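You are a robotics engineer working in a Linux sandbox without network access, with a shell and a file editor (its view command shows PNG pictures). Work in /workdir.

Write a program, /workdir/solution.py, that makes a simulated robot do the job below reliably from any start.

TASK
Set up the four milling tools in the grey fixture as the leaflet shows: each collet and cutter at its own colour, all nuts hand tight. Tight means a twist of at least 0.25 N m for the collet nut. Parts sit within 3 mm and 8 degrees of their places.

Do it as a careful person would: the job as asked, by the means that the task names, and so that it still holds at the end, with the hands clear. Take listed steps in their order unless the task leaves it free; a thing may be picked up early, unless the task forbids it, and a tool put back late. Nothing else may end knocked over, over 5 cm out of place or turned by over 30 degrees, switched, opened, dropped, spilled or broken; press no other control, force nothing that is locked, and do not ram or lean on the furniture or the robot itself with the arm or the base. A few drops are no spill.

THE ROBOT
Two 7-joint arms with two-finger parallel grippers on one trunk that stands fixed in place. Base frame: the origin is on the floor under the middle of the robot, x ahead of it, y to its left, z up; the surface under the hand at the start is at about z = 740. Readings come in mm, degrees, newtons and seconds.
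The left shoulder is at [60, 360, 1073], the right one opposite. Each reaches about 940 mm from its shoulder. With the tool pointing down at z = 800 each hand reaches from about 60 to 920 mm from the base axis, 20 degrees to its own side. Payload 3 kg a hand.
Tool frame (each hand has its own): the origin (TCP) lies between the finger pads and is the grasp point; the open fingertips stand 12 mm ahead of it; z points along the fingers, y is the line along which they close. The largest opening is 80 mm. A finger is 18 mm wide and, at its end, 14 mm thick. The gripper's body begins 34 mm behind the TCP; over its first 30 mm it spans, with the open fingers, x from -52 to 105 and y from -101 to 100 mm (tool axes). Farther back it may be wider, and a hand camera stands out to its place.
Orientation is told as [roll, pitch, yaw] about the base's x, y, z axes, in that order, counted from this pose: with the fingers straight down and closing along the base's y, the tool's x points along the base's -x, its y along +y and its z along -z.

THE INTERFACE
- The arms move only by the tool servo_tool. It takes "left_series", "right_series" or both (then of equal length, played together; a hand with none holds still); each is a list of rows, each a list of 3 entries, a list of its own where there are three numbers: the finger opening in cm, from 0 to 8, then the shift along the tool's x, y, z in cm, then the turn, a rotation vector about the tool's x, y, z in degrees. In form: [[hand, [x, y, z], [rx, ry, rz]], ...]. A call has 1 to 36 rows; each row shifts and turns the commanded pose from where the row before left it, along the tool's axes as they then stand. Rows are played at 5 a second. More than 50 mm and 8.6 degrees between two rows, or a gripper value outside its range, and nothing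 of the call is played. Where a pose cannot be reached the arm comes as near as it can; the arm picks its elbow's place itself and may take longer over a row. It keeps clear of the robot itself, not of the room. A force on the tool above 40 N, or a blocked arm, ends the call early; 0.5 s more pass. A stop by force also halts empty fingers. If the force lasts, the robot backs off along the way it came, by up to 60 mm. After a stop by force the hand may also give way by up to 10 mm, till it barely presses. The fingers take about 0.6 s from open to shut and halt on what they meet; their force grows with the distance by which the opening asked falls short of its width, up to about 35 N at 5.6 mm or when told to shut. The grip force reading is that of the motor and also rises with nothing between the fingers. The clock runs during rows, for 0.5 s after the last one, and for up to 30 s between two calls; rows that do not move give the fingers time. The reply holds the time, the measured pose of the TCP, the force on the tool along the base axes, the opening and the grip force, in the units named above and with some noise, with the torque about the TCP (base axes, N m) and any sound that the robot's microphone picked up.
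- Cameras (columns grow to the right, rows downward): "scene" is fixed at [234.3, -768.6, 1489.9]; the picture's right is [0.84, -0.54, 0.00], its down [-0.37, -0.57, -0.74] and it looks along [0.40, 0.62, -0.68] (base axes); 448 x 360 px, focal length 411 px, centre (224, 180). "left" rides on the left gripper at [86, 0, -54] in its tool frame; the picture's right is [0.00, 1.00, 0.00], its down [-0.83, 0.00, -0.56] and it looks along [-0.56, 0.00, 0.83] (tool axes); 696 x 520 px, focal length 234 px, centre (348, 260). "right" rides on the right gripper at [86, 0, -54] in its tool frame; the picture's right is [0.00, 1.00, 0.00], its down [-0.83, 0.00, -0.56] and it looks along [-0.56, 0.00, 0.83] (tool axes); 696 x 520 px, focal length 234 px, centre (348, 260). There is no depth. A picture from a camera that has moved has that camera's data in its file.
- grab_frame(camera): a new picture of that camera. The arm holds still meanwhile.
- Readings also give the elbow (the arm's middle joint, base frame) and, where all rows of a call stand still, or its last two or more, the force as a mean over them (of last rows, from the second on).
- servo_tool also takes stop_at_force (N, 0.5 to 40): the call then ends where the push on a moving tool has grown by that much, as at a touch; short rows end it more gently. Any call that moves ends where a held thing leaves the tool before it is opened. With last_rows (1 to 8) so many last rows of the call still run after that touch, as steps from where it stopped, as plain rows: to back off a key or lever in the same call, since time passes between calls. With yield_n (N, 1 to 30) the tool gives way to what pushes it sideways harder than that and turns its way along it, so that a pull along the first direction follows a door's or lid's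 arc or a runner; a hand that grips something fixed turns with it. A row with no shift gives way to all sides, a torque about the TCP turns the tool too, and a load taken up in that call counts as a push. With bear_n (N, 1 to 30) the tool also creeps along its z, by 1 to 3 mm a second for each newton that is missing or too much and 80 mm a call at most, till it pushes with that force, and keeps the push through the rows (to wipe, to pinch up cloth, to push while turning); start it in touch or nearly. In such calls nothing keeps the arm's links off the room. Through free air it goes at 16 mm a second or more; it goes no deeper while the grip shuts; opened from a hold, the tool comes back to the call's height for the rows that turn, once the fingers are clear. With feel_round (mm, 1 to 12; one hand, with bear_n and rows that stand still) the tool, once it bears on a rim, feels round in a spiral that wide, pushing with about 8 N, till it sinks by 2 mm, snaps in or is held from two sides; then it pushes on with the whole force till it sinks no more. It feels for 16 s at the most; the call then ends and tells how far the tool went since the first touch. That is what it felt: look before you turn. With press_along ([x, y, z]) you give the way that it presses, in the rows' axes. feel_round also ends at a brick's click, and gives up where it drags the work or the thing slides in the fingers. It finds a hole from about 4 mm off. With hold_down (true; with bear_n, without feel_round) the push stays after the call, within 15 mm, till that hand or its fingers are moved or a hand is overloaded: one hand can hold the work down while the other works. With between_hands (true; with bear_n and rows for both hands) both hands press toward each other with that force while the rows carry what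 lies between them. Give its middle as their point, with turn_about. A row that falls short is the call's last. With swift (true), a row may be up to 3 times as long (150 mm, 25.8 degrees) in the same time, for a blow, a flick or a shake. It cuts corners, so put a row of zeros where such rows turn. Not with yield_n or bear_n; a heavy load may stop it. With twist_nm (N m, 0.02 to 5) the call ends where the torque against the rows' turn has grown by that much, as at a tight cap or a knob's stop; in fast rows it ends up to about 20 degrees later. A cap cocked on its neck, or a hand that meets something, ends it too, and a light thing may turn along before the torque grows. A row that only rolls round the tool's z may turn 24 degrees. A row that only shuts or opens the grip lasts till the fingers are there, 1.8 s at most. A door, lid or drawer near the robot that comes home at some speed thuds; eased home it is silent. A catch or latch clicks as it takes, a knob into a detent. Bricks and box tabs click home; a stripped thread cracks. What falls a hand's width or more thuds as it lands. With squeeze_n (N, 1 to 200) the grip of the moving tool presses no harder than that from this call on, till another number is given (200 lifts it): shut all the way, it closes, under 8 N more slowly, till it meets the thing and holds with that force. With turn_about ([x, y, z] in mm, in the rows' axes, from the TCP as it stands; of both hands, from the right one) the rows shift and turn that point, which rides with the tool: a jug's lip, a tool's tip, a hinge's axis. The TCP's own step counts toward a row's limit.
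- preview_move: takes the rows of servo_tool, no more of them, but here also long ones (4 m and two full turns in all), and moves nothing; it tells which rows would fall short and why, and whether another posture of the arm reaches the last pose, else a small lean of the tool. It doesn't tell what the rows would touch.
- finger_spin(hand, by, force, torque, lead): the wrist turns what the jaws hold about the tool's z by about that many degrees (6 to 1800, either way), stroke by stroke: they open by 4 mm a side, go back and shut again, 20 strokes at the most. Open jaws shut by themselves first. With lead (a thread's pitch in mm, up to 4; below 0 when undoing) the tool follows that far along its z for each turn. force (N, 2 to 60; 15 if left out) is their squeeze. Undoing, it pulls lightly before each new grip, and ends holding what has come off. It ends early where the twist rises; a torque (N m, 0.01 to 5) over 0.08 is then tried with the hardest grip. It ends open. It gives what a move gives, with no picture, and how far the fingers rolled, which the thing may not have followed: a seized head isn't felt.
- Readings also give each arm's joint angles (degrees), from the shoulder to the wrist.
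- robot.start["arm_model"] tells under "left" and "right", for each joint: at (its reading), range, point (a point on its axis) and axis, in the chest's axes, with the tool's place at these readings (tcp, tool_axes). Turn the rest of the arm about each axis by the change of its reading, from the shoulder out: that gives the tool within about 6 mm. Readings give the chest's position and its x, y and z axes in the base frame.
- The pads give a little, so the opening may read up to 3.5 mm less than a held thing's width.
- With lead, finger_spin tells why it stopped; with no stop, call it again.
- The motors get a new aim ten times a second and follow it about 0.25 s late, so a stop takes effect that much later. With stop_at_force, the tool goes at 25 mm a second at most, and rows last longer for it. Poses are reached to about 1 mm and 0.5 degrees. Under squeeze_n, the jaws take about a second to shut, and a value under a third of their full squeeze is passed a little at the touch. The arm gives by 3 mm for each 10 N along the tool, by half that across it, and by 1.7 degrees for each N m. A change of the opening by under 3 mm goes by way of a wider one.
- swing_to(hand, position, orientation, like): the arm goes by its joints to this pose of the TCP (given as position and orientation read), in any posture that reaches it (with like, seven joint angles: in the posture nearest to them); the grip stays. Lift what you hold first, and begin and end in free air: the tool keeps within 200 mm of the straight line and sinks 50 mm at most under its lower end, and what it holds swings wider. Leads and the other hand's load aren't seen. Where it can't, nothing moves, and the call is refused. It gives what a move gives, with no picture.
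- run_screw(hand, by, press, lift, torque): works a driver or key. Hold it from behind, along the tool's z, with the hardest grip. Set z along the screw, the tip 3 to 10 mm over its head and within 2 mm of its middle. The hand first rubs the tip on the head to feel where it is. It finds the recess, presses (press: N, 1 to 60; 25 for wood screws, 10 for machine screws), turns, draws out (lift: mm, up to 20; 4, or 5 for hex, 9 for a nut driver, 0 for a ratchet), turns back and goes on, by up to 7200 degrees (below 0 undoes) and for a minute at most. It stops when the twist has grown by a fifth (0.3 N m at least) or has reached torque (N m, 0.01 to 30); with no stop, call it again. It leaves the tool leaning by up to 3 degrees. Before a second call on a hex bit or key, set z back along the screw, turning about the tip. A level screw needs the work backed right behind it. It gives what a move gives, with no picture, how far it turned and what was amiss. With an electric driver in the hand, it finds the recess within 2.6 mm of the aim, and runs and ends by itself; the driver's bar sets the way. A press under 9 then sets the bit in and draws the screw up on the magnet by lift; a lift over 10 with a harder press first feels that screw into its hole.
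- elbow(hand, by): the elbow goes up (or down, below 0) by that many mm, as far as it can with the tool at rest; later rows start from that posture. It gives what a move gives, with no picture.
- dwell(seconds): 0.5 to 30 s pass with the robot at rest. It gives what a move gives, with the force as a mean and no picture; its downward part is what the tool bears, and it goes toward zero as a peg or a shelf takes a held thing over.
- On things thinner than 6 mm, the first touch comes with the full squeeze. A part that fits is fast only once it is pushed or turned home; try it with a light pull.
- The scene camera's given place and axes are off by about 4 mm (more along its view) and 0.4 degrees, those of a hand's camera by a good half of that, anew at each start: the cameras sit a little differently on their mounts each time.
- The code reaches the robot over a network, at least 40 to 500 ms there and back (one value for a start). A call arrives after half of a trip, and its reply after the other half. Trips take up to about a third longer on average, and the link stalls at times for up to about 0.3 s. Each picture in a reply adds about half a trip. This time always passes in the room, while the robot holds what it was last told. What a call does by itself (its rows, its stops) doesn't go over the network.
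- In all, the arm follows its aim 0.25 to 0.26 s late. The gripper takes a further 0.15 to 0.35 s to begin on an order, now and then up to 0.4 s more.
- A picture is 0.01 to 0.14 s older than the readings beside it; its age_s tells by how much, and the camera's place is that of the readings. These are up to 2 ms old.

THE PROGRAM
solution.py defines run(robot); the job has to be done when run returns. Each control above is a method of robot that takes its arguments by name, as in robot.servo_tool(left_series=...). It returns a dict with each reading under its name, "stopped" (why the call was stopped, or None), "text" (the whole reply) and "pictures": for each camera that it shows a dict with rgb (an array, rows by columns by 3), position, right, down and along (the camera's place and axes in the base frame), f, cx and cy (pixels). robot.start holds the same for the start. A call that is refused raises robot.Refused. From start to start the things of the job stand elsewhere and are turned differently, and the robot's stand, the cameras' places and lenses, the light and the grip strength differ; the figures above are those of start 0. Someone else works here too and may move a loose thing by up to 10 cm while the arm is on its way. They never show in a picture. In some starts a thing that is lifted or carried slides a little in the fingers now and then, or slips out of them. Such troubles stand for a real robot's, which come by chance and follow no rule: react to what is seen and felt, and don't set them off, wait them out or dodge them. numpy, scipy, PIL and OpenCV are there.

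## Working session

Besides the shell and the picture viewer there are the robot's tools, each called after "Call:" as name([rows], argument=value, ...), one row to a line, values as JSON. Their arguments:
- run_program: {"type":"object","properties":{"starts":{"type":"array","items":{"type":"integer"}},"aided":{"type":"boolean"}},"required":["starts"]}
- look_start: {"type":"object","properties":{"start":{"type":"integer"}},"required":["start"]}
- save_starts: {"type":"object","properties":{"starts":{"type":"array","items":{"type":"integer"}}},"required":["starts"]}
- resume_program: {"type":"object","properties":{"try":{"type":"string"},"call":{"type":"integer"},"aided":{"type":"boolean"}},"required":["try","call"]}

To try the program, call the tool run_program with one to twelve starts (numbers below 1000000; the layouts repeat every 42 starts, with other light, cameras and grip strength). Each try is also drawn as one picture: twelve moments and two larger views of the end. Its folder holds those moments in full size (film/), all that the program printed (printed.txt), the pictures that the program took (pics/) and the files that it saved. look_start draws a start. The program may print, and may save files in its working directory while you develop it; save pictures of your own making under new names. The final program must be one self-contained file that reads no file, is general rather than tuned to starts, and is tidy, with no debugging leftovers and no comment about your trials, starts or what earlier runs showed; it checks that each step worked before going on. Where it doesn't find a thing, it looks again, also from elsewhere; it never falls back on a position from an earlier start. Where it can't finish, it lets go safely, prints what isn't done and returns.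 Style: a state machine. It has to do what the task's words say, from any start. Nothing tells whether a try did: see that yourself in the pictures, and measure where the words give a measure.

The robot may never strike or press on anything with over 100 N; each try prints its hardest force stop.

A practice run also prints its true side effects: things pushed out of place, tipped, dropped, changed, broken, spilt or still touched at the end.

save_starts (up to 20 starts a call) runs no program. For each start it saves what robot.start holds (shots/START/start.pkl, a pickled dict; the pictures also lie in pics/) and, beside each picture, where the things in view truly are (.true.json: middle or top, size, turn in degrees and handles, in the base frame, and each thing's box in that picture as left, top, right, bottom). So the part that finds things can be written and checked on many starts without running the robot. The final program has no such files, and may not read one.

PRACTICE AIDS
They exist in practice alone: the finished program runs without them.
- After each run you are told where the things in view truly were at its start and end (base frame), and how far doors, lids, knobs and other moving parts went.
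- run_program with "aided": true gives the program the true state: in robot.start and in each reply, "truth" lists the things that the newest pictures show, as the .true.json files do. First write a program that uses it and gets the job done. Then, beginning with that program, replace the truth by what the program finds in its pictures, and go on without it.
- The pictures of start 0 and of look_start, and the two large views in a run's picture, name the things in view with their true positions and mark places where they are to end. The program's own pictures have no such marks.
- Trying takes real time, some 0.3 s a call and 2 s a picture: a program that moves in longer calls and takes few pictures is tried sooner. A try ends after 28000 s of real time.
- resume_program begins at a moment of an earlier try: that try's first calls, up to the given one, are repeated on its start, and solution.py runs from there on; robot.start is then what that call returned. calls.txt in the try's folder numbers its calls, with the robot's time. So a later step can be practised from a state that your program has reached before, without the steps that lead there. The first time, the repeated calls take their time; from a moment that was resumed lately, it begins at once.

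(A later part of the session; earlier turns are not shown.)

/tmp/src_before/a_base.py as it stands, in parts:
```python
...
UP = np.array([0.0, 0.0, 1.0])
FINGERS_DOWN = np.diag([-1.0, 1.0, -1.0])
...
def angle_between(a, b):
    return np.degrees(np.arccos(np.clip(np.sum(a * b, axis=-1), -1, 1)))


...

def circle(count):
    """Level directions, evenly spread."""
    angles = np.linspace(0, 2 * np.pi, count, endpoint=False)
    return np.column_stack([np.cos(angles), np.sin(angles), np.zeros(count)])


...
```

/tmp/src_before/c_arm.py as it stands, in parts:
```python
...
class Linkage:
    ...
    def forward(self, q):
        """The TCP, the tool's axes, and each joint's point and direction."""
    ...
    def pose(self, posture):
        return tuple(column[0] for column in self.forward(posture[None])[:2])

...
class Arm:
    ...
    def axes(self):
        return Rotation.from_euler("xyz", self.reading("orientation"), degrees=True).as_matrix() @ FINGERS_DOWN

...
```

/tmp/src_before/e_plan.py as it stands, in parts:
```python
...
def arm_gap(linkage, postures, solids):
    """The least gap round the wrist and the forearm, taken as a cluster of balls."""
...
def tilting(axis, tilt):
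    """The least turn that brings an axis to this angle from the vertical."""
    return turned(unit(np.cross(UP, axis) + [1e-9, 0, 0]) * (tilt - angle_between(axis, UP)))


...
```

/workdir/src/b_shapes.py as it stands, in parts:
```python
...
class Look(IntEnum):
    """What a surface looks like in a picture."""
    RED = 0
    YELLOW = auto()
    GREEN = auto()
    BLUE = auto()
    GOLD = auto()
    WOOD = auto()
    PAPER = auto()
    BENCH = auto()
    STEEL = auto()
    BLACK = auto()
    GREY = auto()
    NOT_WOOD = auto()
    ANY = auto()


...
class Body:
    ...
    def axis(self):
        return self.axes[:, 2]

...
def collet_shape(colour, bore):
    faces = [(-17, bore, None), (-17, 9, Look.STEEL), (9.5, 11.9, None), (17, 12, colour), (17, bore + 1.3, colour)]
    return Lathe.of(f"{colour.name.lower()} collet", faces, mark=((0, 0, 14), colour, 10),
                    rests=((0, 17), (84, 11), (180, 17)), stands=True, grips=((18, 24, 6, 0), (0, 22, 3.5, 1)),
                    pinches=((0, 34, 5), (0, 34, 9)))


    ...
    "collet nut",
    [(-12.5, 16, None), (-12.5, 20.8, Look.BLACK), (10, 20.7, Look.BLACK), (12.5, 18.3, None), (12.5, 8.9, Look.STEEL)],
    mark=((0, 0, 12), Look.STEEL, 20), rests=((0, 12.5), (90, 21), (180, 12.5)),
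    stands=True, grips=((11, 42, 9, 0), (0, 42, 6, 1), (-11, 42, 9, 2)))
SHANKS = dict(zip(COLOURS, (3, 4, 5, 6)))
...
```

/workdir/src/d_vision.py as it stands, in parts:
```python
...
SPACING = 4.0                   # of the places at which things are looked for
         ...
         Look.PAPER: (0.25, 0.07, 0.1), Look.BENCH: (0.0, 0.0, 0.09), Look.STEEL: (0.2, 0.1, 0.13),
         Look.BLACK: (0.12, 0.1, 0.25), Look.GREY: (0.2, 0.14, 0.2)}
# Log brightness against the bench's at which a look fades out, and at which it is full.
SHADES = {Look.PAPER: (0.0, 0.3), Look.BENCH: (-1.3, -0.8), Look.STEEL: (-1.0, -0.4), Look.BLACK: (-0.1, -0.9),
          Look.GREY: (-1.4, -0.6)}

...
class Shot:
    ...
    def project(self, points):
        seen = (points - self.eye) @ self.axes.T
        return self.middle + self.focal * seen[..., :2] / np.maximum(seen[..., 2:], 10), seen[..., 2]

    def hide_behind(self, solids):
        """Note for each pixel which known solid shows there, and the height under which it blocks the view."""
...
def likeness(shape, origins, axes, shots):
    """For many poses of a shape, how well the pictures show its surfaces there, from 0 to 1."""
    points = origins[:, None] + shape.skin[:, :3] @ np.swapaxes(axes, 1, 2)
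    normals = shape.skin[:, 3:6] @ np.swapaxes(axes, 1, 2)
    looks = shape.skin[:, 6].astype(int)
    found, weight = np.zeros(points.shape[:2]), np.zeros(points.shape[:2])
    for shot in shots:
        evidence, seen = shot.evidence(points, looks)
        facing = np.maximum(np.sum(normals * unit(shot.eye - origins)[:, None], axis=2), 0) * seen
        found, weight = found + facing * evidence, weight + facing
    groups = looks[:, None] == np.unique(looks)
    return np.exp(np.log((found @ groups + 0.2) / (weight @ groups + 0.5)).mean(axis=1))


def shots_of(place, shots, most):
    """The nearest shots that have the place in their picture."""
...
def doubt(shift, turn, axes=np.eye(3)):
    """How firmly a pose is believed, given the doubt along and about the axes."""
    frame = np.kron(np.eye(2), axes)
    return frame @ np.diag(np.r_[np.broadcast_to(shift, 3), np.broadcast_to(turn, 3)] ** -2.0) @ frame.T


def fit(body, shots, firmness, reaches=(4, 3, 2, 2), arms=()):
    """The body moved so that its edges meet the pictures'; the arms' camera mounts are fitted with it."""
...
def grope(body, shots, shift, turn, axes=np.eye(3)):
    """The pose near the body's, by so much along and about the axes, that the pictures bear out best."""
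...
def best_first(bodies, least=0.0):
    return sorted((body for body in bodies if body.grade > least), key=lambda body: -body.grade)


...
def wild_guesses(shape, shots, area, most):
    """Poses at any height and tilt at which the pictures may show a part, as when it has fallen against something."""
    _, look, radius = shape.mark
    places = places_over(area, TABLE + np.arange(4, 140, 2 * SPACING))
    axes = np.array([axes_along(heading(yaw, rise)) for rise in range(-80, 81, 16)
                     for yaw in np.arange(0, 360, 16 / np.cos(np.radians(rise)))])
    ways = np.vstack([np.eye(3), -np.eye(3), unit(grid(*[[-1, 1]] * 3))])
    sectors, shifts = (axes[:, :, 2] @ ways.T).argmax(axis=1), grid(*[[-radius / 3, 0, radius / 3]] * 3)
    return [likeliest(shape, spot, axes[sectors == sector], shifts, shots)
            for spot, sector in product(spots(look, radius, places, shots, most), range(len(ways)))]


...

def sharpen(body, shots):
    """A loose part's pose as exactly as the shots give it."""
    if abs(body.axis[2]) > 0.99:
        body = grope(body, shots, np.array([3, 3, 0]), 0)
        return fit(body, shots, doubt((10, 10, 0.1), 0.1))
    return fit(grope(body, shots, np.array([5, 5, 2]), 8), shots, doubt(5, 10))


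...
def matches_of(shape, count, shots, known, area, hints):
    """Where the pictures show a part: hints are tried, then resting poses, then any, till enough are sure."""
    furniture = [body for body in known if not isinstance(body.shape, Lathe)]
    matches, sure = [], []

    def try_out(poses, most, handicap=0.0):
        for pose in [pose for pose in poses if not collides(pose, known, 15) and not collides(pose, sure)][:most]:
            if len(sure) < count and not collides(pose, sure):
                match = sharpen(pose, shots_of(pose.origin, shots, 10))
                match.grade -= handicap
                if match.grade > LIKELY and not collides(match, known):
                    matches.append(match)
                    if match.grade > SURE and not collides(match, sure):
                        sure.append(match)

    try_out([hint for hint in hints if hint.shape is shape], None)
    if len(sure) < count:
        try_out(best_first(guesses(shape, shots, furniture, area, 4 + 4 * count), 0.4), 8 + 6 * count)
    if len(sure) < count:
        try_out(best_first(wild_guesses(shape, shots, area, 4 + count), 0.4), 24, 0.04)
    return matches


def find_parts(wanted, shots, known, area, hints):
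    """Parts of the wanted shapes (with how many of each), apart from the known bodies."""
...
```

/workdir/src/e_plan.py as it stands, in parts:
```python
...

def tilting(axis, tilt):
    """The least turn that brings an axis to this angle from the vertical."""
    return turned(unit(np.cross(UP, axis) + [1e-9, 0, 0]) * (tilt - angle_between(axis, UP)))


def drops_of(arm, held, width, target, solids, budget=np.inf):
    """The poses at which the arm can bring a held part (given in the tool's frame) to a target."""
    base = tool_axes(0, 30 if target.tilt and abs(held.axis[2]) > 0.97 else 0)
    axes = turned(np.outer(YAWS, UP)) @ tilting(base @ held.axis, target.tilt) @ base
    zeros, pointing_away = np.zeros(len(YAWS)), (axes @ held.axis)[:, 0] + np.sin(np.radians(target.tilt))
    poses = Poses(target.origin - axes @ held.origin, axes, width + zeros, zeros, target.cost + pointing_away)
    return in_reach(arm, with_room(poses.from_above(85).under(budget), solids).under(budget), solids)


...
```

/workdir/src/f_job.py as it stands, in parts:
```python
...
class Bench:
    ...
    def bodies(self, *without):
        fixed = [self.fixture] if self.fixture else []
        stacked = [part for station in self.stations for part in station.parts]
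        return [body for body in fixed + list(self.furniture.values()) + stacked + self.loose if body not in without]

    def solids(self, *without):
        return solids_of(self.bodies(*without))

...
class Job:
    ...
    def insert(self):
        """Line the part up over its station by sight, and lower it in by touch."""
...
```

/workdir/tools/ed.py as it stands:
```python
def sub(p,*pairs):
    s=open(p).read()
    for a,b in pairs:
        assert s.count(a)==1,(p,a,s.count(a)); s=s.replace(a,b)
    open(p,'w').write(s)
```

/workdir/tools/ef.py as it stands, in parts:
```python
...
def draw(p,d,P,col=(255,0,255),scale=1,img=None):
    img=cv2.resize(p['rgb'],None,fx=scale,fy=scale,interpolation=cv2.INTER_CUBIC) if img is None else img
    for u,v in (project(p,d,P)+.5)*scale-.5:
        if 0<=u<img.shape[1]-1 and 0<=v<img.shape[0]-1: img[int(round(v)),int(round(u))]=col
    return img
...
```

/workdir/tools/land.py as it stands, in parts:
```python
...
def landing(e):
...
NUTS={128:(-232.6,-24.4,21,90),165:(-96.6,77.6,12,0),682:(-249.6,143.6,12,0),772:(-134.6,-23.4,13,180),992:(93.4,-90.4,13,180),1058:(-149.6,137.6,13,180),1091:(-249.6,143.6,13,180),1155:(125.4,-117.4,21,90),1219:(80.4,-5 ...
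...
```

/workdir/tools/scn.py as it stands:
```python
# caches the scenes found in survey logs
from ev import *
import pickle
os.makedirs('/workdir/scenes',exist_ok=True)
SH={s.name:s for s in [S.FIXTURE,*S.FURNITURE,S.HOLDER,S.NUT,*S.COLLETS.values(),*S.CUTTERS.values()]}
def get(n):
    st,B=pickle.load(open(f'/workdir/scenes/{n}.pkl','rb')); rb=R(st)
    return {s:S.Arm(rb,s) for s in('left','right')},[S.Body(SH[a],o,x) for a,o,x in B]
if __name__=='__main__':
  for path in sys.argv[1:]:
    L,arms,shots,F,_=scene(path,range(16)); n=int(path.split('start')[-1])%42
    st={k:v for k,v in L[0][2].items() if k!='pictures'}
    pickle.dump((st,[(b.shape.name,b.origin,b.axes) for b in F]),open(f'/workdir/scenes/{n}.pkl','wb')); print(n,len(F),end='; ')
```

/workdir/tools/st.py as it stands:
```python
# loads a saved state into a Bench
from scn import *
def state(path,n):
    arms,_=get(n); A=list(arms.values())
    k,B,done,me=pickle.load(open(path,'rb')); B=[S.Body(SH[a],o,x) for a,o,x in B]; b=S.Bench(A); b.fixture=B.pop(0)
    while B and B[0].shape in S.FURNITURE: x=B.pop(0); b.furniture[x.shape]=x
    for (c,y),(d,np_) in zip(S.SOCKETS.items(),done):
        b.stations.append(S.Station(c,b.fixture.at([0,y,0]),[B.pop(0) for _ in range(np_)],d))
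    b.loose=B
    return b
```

View /workdir/viz/nuts2.png

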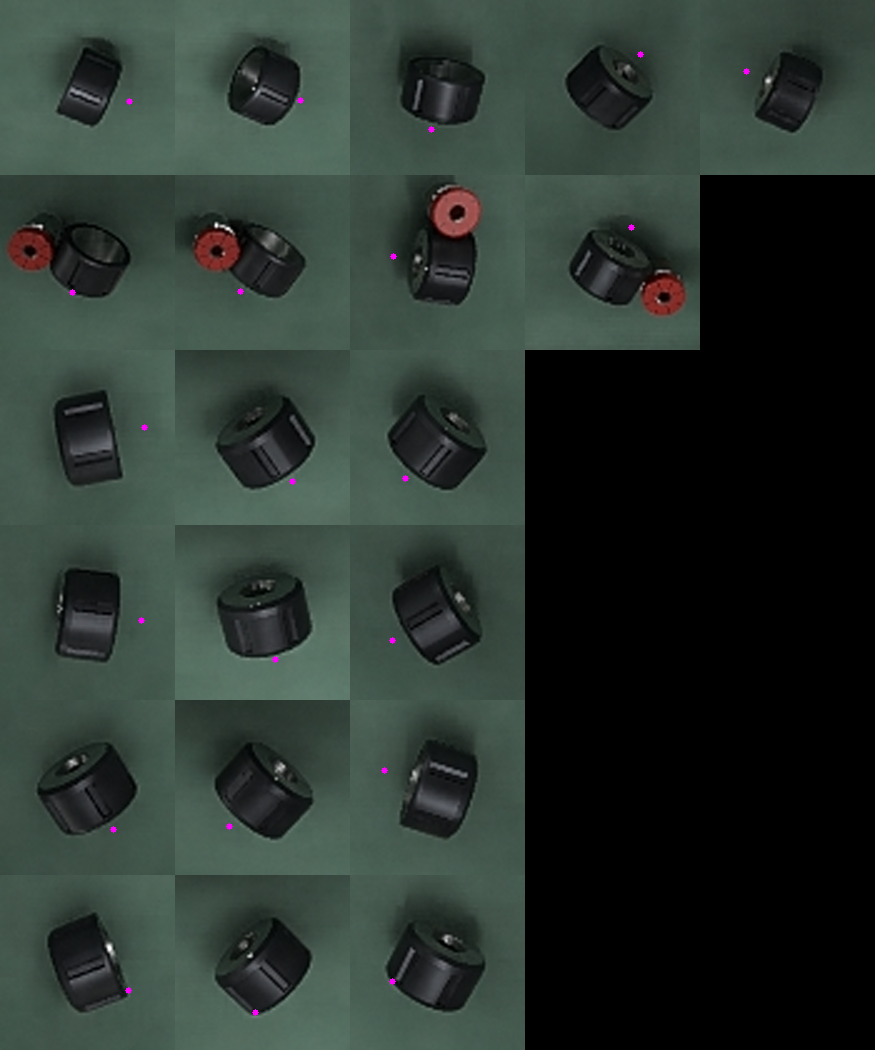

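```bash
cd /workdir && python3 - <<'EOF'
import sys; sys.path.insert(0,'tools')
from ed import sub
sub('src/b_shapes.py',
("    STEEL = auto()\n","    STEEL = auto()\n    POLISHED = auto()            # bright where it faces up; else it mirrors the bench\n"),
("""    [(-12.5, 16, None), (-12.5, 20.8, Look.BLACK), (10, 20.7, Look.BLACK), (12.5, 18.3, None), (12.5, 8.9, Look.STEEL)],
""","""    [(-12.5, 16, None), (-12.5, 20.8, Look.BLACK), (10, 20.7, Look.BLACK), (12.5, 18.3, None),
     (12.5, 8.9, Look.POLISHED)],
"""))
sub('src/d_vision.py',
("Look.BLACK: (0.12, 0.1, 0.25), Look.GREY: (0.2, 0.14, 0.2)}","Look.POLISHED: (0.2, 0.1, 0.13), Look.BLACK: (0.12, 0.1, 0.25), Look.GREY: (0.2, 0.14, 0.2)}"),
("          Look.GREY: (-1.4, -0.6)}","          Look.POLISHED: (-0.6, -0.1), Look.GREY: (-1.4, -0.6)}"),
("""    return np.exp(np.log((found @ groups + 0.2) / (weight @ groups + 0.5)).mean(axis=1))
""","""    telling = ((looks != Look.POLISHED) | (normals[..., 2] > 0.8)) @ groups
    return np.exp(np.average(np.log((found @ groups + 0.2) / (weight @ groups + 0.5)), axis=1, weights=telling))
"""),
('''def sharpen(body, shots):
    """A loose part's pose as exactly as the shots give it."""
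    if abs(body.axis[2]) > 0.99:
        body = grope(body, shots, np.array([3, 3, 0]), 0)
        return fit(body, shots, doubt((10, 10, 0.1), 0.1))
    return fit(grope(body, shots, np.array([5, 5, 2]), 8), shots, doubt(5, 10))
''','''def sharpen(body, shots, resting):
    """A loose part's pose as exactly as the shots give it; a resting one keeps its height and tilt."""
    if not resting:
        return fit(grope(body, shots, np.array([5, 5, 2]), 8), shots, doubt(5, 10))
    if abs(body.axis[2]) > 0.99:
        return fit(grope(body, shots, np.array([3, 3, 0]), 0), shots, doubt((10, 10, 0.1), 0.1))
    return fit(grope(body, shots, np.array([5, 5, 0]), 8 * UP), shots, doubt((5, 5, 0.3), (0.7, 0.7, 10)))


def both_ways(part):
    """A short part as it is and end for end; a long one can't be mistaken so."""
    turn = tilting(-part.axis, angle_between(part.axis, UP)) if abs(part.axis[2]) < 0.3 else np.eye(3)
    return [part, replace(part, axes=turn @ part.axes @ FINGERS_DOWN)] if part.shape.stands else [part]
'''),
("""    def try_out(poses, most, handicap=0.0):""","""    def try_out(poses, most, resting):"""),
("""                match = sharpen(pose, shots_of(pose.origin, shots, 10))
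                match.grade -= handicap
""","""                near = shots_of(pose.origin, shots, 10)
                match = max((sharpen(way, near, resting) for way in both_ways(pose)), key=lambda body: body.grade)
                match.grade -= 0 if resting else 0.04
"""),
("if hint.shape is shape], None)","if hint.shape is shape], None, resting=True)"),
("0.4), 8 + 6 * count)","0.4), 8 + 6 * count, resting=True)"),
("0.4), 24, 0.04)","0.4), 24, resting=False)"),
("np.arange(4, 140, 2 * SPACING)","np.arange(4, 190, 2 * SPACING)"))
s=open('src/e_plan.py').read()
t=s[s.index('def tilting'):s.index('def drops_of')]
open('src/e_plan.py','w').write(s.replace(t,''))
sub('src/a_base.py',("def circle(count):",t+"def circle(count):"))
EOF
cat > tools/lt.py <<'EOF'
from land import *
C={128:('collet nut',(-232.6,-24.4,21),90,64),1155:('collet nut',(125.4,-117.4,21),90,-28),92:('collet nut',(-181,3,21),90,-147),1021:('collet nut',(-200,1.5,21),90,-167),1183:('collet nut',(-211.4,-1.6,21),90,141),1245:('collet nut',(-199,3,21),90,-140)}
C|={e:('collet nut',t[:3],t[3],0) for e,t in NUTS.items() if t[3]!=90}
C|={64:('green collet',(-83.6,-77.4,11),83,0),202:('yellow collet',(-94.6,-14.4,11),83,0),267:('yellow collet',(-70.6,-95.4,17),111,0),718:('yellow collet',(-77.6,-124.4,11),83,0),736:('green collet',(-96.6,-83.4,11),83,0),26:('green collet',(-203.7,-118,11),83,0),231:('yellow collet',(-208,-19,11),83,0),856:('red collet',(-219,76,11),83,0),1475:('blue collet',(-80.6,-220.4,11),83,0),1513:('blue collet',(-98.6,-182.4,11),83,0)}
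if __name__=='__main__':
  for e,(name,rel,tilt,yw) in list(C.items())[int(sys.argv[1])::2]:
    shots,b=landing(e); p=b.fixture.origin+rel
    f=S.find_parts({SH[name]:1},shots,b.bodies(),p[:2,None]+[-70,70],[])
    if not f: print(e,name,'NONE'); continue
    f=f[0]; print(e,name,f'e={np.linalg.norm(f.origin-p):.1f} tilt {S.angle_between(f.axis,S.UP):.0f}/{tilt} yaw {np.degrees(np.arctan2(f.axis[1],f.axis[0])):.0f}/{yw} g={f.grade:.2f}',[round(S.sharpen(w,shots,True).grade,2) for w in S.both_ways(f)],flush=True)
EOF
cd tools; (python3 lt.py 0 > /tmp/l0.txt &); python3 lt.py 1; sleep 8; cat /tmp/l0.txt
```

```text
1155 collet nut e=1.5 tilt 90/90 yaw -28/-28 g=0.71 [0.71, 0.66]
1021 collet nut e=0.8 tilt 91/90 yaw -167/-167 g=0.69 [0.69, 0.67]
1245 collet nut e=0.9 tilt 90/90 yaw -137/-140 g=0.69 [0.69, 0.63]
682 collet nut e=1.2 tilt 0/0 yaw 83/0 g=0.66 [0.65, 0.35]
992 collet nut e=1.1 tilt 180/180 yaw -1/0 g=0.69 [0.69, 0.55]
1091 collet nut e=0.9 tilt 180/180 yaw -18/0 g=0.69 [0.69, 0.55]
1280 collet nut NONE
202 yellow collet e=1.5 tilt 83/83 yaw 98/0 g=0.57 [0.57, 0.33]
718 yellow collet e=25.4 tilt 84/83 yaw -54/0 g=0.64 [0.62, 0.42]
26 green collet e=0.4 tilt 84/83 yaw -169/0 g=0.63 [0.64, 0.29]
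856 red collet e=0.4 tilt 84/83 yaw 151/0 g=0.62 [0.62, 0.34]
1513 blue collet e=0.8 tilt 84/83 yaw -117/0 g=0.60 [0.6, 0.35]
128 collet nut e=1.0 tilt 90/90 yaw 65/64 g=0.72 [0.73, 0.68]
92 collet nut e=0.4 tilt 90/90 yaw -147/-147 g=0.70 [0.71, 0.64]
1183 collet nut e=0.7 tilt 90/90 yaw 140/141 g=0.69 [0.69, 0.63]
165 collet nut e=1.5 tilt 0/0 yaw 135/0 g=0.65 [0.65, 0.34]
772 collet nut e=1.3 tilt 180/180 yaw 63/0 g=0.68 [0.68, 0.53]
1058 collet nut e=80.5 tilt 0/180 yaw 136/0 g=0.64 [0.64, 0.37]
1219 collet nut e=1.7 tilt 180/180 yaw 25/0 g=0.68 [0.68, 0.53]
64 green collet e=1.9 tilt 84/83 yaw 3/0 g=0.54 [0.52, 0.33]
267 yellow collet e=8.5 tilt 140/111 yaw -128/0 g=0.57 [0.6, 0.38]
736 green collet e=1.6 tilt 84/83 yaw 8/0 g=0.57 [0.56, 0.33]
231 yellow collet e=0.8 tilt 84/83 yaw -180/0 g=0.61 [0.61, 0.29]
1475 blue collet e=1.2 tilt 84/83 yaw -68/0 g=0.60 [0.6, 0.38]
```

```bash
cd /workdir/tools && cat > /tmp/x4.py <<'EOF'
import sys; sys.path.insert(0,'/workdir/tools')
from lt import *
rows=[]
for e in (267,718,64):
    name,rel,tilt,_=C[e]; shots,b=landing(e); p=b.fixture.origin+rel; row=[]
    for s in shots: s.hide_behind(b.solids())
    M=S.best_first(S.matches_of(SH[name],1,shots,b.bodies(),p[:2,None]+[-70,70],[]))
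    print(e,[(round(m.grade,2),round(np.linalg.norm(m.origin-p),1),round(S.angle_between(m.axis,S.UP))) for m in M[:9]])
    for sh in shots:
        u,v=np.round(sh.project(p)[0]).astype(int); im=draw(sh,M[:1],scale=3,col=(255,0,255)); im=np.pad(im,((150,150),(150,150),(0,0)))[3*v+30:3*v+270,3*u+30:3*u+270]
        row.append(im)
    rows.append(np.hstack(row+[row[0]*0]*(5-len(row))))
cv2.imwrite('/workdir/viz/col.png',np.vstack(rows)[...,::-1])
EOF
python3 /tmp/x4.py
```

```text
267 [(0.57, np.float64(8.5), 140), (0.55, np.float64(10.9), 143), (0.55, np.float64(11.0), 84), (0.55, np.float64(9.6), 143), (0.55, np.float64(5.9), 159), (0.54, np.float64(4.8), 148), (0.53, np.float64(11.7), 119), (0.53, np.float64(7.2), 135), (0.53, np.float64(11.9), 104)]
718 [(0.64, np.float64(25.4), 84)]
64 [(0.54, np.float64(1.9), 84), (0.53, np.float64(1.8), 83), (0.53, np.float64(4.0), 111), (0.52, np.float64(3.6), 105), (0.52, np.float64(4.7), 112), (0.52, np.float64(1.9), 84), (0.51, np.float64(1.7), 81), (0.5, np.float64(2.7), 107), (0.49, np.float64(3.9), 67)]
```

View /workdir/viz/col.png

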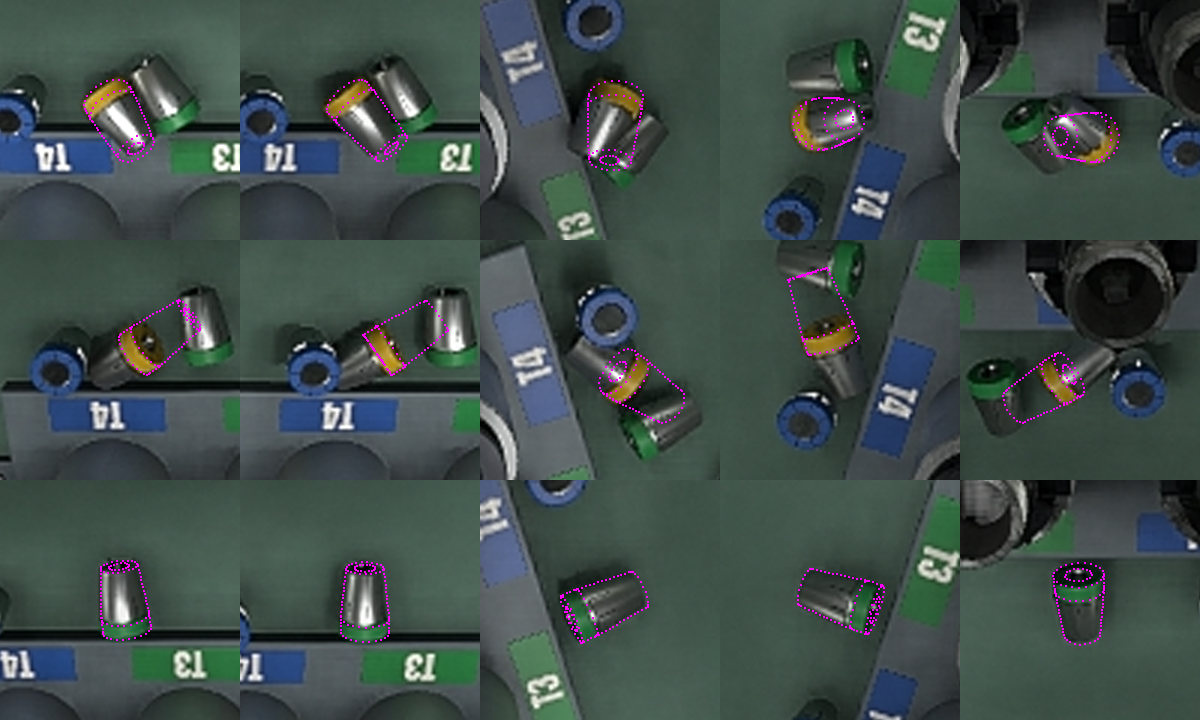

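```bash
cd /workdir && python3 - <<'EOF'
import sys; sys.path.insert(0,'tools')
from ed import sub
sub('src/b_shapes.py',
("""    faces = [(-17, bore, None), (-17, 9, Look.STEEL), (9.5, 11.9, None), (17, 12, colour), (17, bore + 1.3, colour)]
""","""    faces = [(-17, bore, None), (-17, 9, Look.STEEL), (9.5, 11.9, Look.ANY), (17, 12, colour), (17, bore + 1.3, colour)]
"""))
EOF
cd tools; (python3 lt.py 0 > /tmp/l0.txt &); python3 lt.py 1 | grep -v nut; sleep 8; grep -v nut /tmp/l0.txt; cat > /tmp/x5.py <<'EOF'
import sys; sys.path.insert(0,'/workdir/tools')
from st import *
b=state('/workdir/runs/026_start46/state0467.pkl',4); L=b.arms[0].linkage
q=np.array([[30.8,72.1,-10.4,48.2,-34.7,62.1,-74.7],[31.0,71.1,-10.4,49.8,-34.7,62.6,-74.9]])
tcp,ax,J,lines=L.forward(q); print(tcp,J[0],lines[0],ax[0])
for x in b.bodies():
    g=S.arm_gap(L,q,x.solids)
    if g.min()<50: print(x.shape.name,x.origin,g,x.axes[:,0])
EOF
python3 /tmp/x5.py
```

```text
202 yellow collet e=1.5 tilt 83/83 yaw 98/0 g=0.62 [0.62, 0.4]
718 yellow collet e=0.8 tilt 84/83 yaw 128/0 g=0.64 [0.63, 0.43]
26 green collet e=0.5 tilt 84/83 yaw -169/0 g=0.67 [0.68, 0.35]
856 red collet e=0.4 tilt 84/83 yaw 151/0 g=0.65 [0.66, 0.4]
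1513 blue collet e=0.8 tilt 84/83 yaw -117/0 g=0.65 [0.66, 0.4]
64 green collet e=1.9 tilt 84/83 yaw 3/0 g=0.58 [0.58, 0.4]
267 yellow collet e=11.0 tilt 84/111 yaw -56/0 g=0.59 [0.59, 0.46]
736 green collet e=1.6 tilt 84/83 yaw 8/0 g=0.61 [0.62, 0.41]
231 yellow collet e=0.8 tilt 84/83 yaw -180/0 g=0.65 [0.65, 0.35]
1475 blue collet e=1.2 tilt 84/83 yaw -68/0 g=0.65 [0.65, 0.45]
[[822.35 107.61 802.26]
 [817.76 110.14 802.82]] [[  60.    360.   1072.8 ]
 [  60.    360.   1072.8 ]
 [ 318.26  206.02 1169.95]
 [ 347.33  206.11 1092.76]
 [ 688.26   51.47  973.9 ]
 [ 688.26   51.47  973.9 ]
 [ 788.86   52.45  878.65]] [[ 0.    0.   -1.  ]
 [ 0.51  0.86  0.  ]
 [-0.82  0.49 -0.31]
 [ 0.46  0.87  0.17]
 [-0.81  0.32  0.49]
 [ 0.59  0.51  0.63]
 [-0.33 -0.55  0.76]] [[ 0.37  0.87  0.33]
 [ 0.67 -0.5   0.55]
 [ 0.65  0.02 -0.76]]
```

```bash
cd /workdir/tools && cat > /tmp/x6.py <<'EOF'
import sys; sys.path.insert(0,'/workdir/tools')
from st import *
b=state('/workdir/runs/026_start46/state0467.pkl',4)
for a in b.arms:
    L=a.linkage; tcp,ax,J,lines=L.forward(np.array([[0,20,0,100,0,60,-45.]])); print(a.side,tcp,'\n',lines[0].round(2))
import json
print(open('/workdir/start0/pics/000_scene.json').read()[:400])
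EOF
python3 /tmp/x6.py; ls ../runs/028_start46/film; python3 -c "
import cv2,glob,numpy as np
f=[x for x in sorted(glob.glob('/workdir/runs/028_start46/film/*')) if any(k in x for k in('2300','469','2513'))]
cv2.imwrite('/workdir/viz/arm.png',np.hstack([cv2.imread(x) for x in f]))"
```

```text
left [[ 707.39  360.01 1014.  ]] 
 [[ 0.    0.   -1.  ]
 [-0.    1.    0.  ]
 [-0.34  0.   -0.94]
 [-0.    1.    0.  ]
 [-0.87 -0.    0.5 ]
 [-0.    1.    0.  ]
 [-0.   -0.    1.  ]]
right [[ 707.39 -360.   1013.96]] 
 [[ 0.    0.    1.  ]
 [-0.    1.    0.  ]
 [ 0.34  0.    0.94]
 [ 0.    1.   -0.  ]
 [ 0.87 -0.   -0.5 ]
 [ 0.    1.   -0.  ]
 [-0.   -0.   -1.  ]]
{"position": [234.3, -768.6, 1489.9], "right": [0.8415, -0.5402, 0.0], "down": [-0.3658, -0.5698, -0.7359], "along": [0.3975, 0.6192, -0.6771], "f": 410.9, "cx": 224.0, "cy": 180.0, "age_s": 0.113}
00_0s.png
01_119s.png
02_469s.png
03_902s.png
04_1209s.png
05_1644s.png
06_2066s.png
07_2300s.png
08_2513s.png
09_2800s.png
10_3343s.png
11_3491s.png
```

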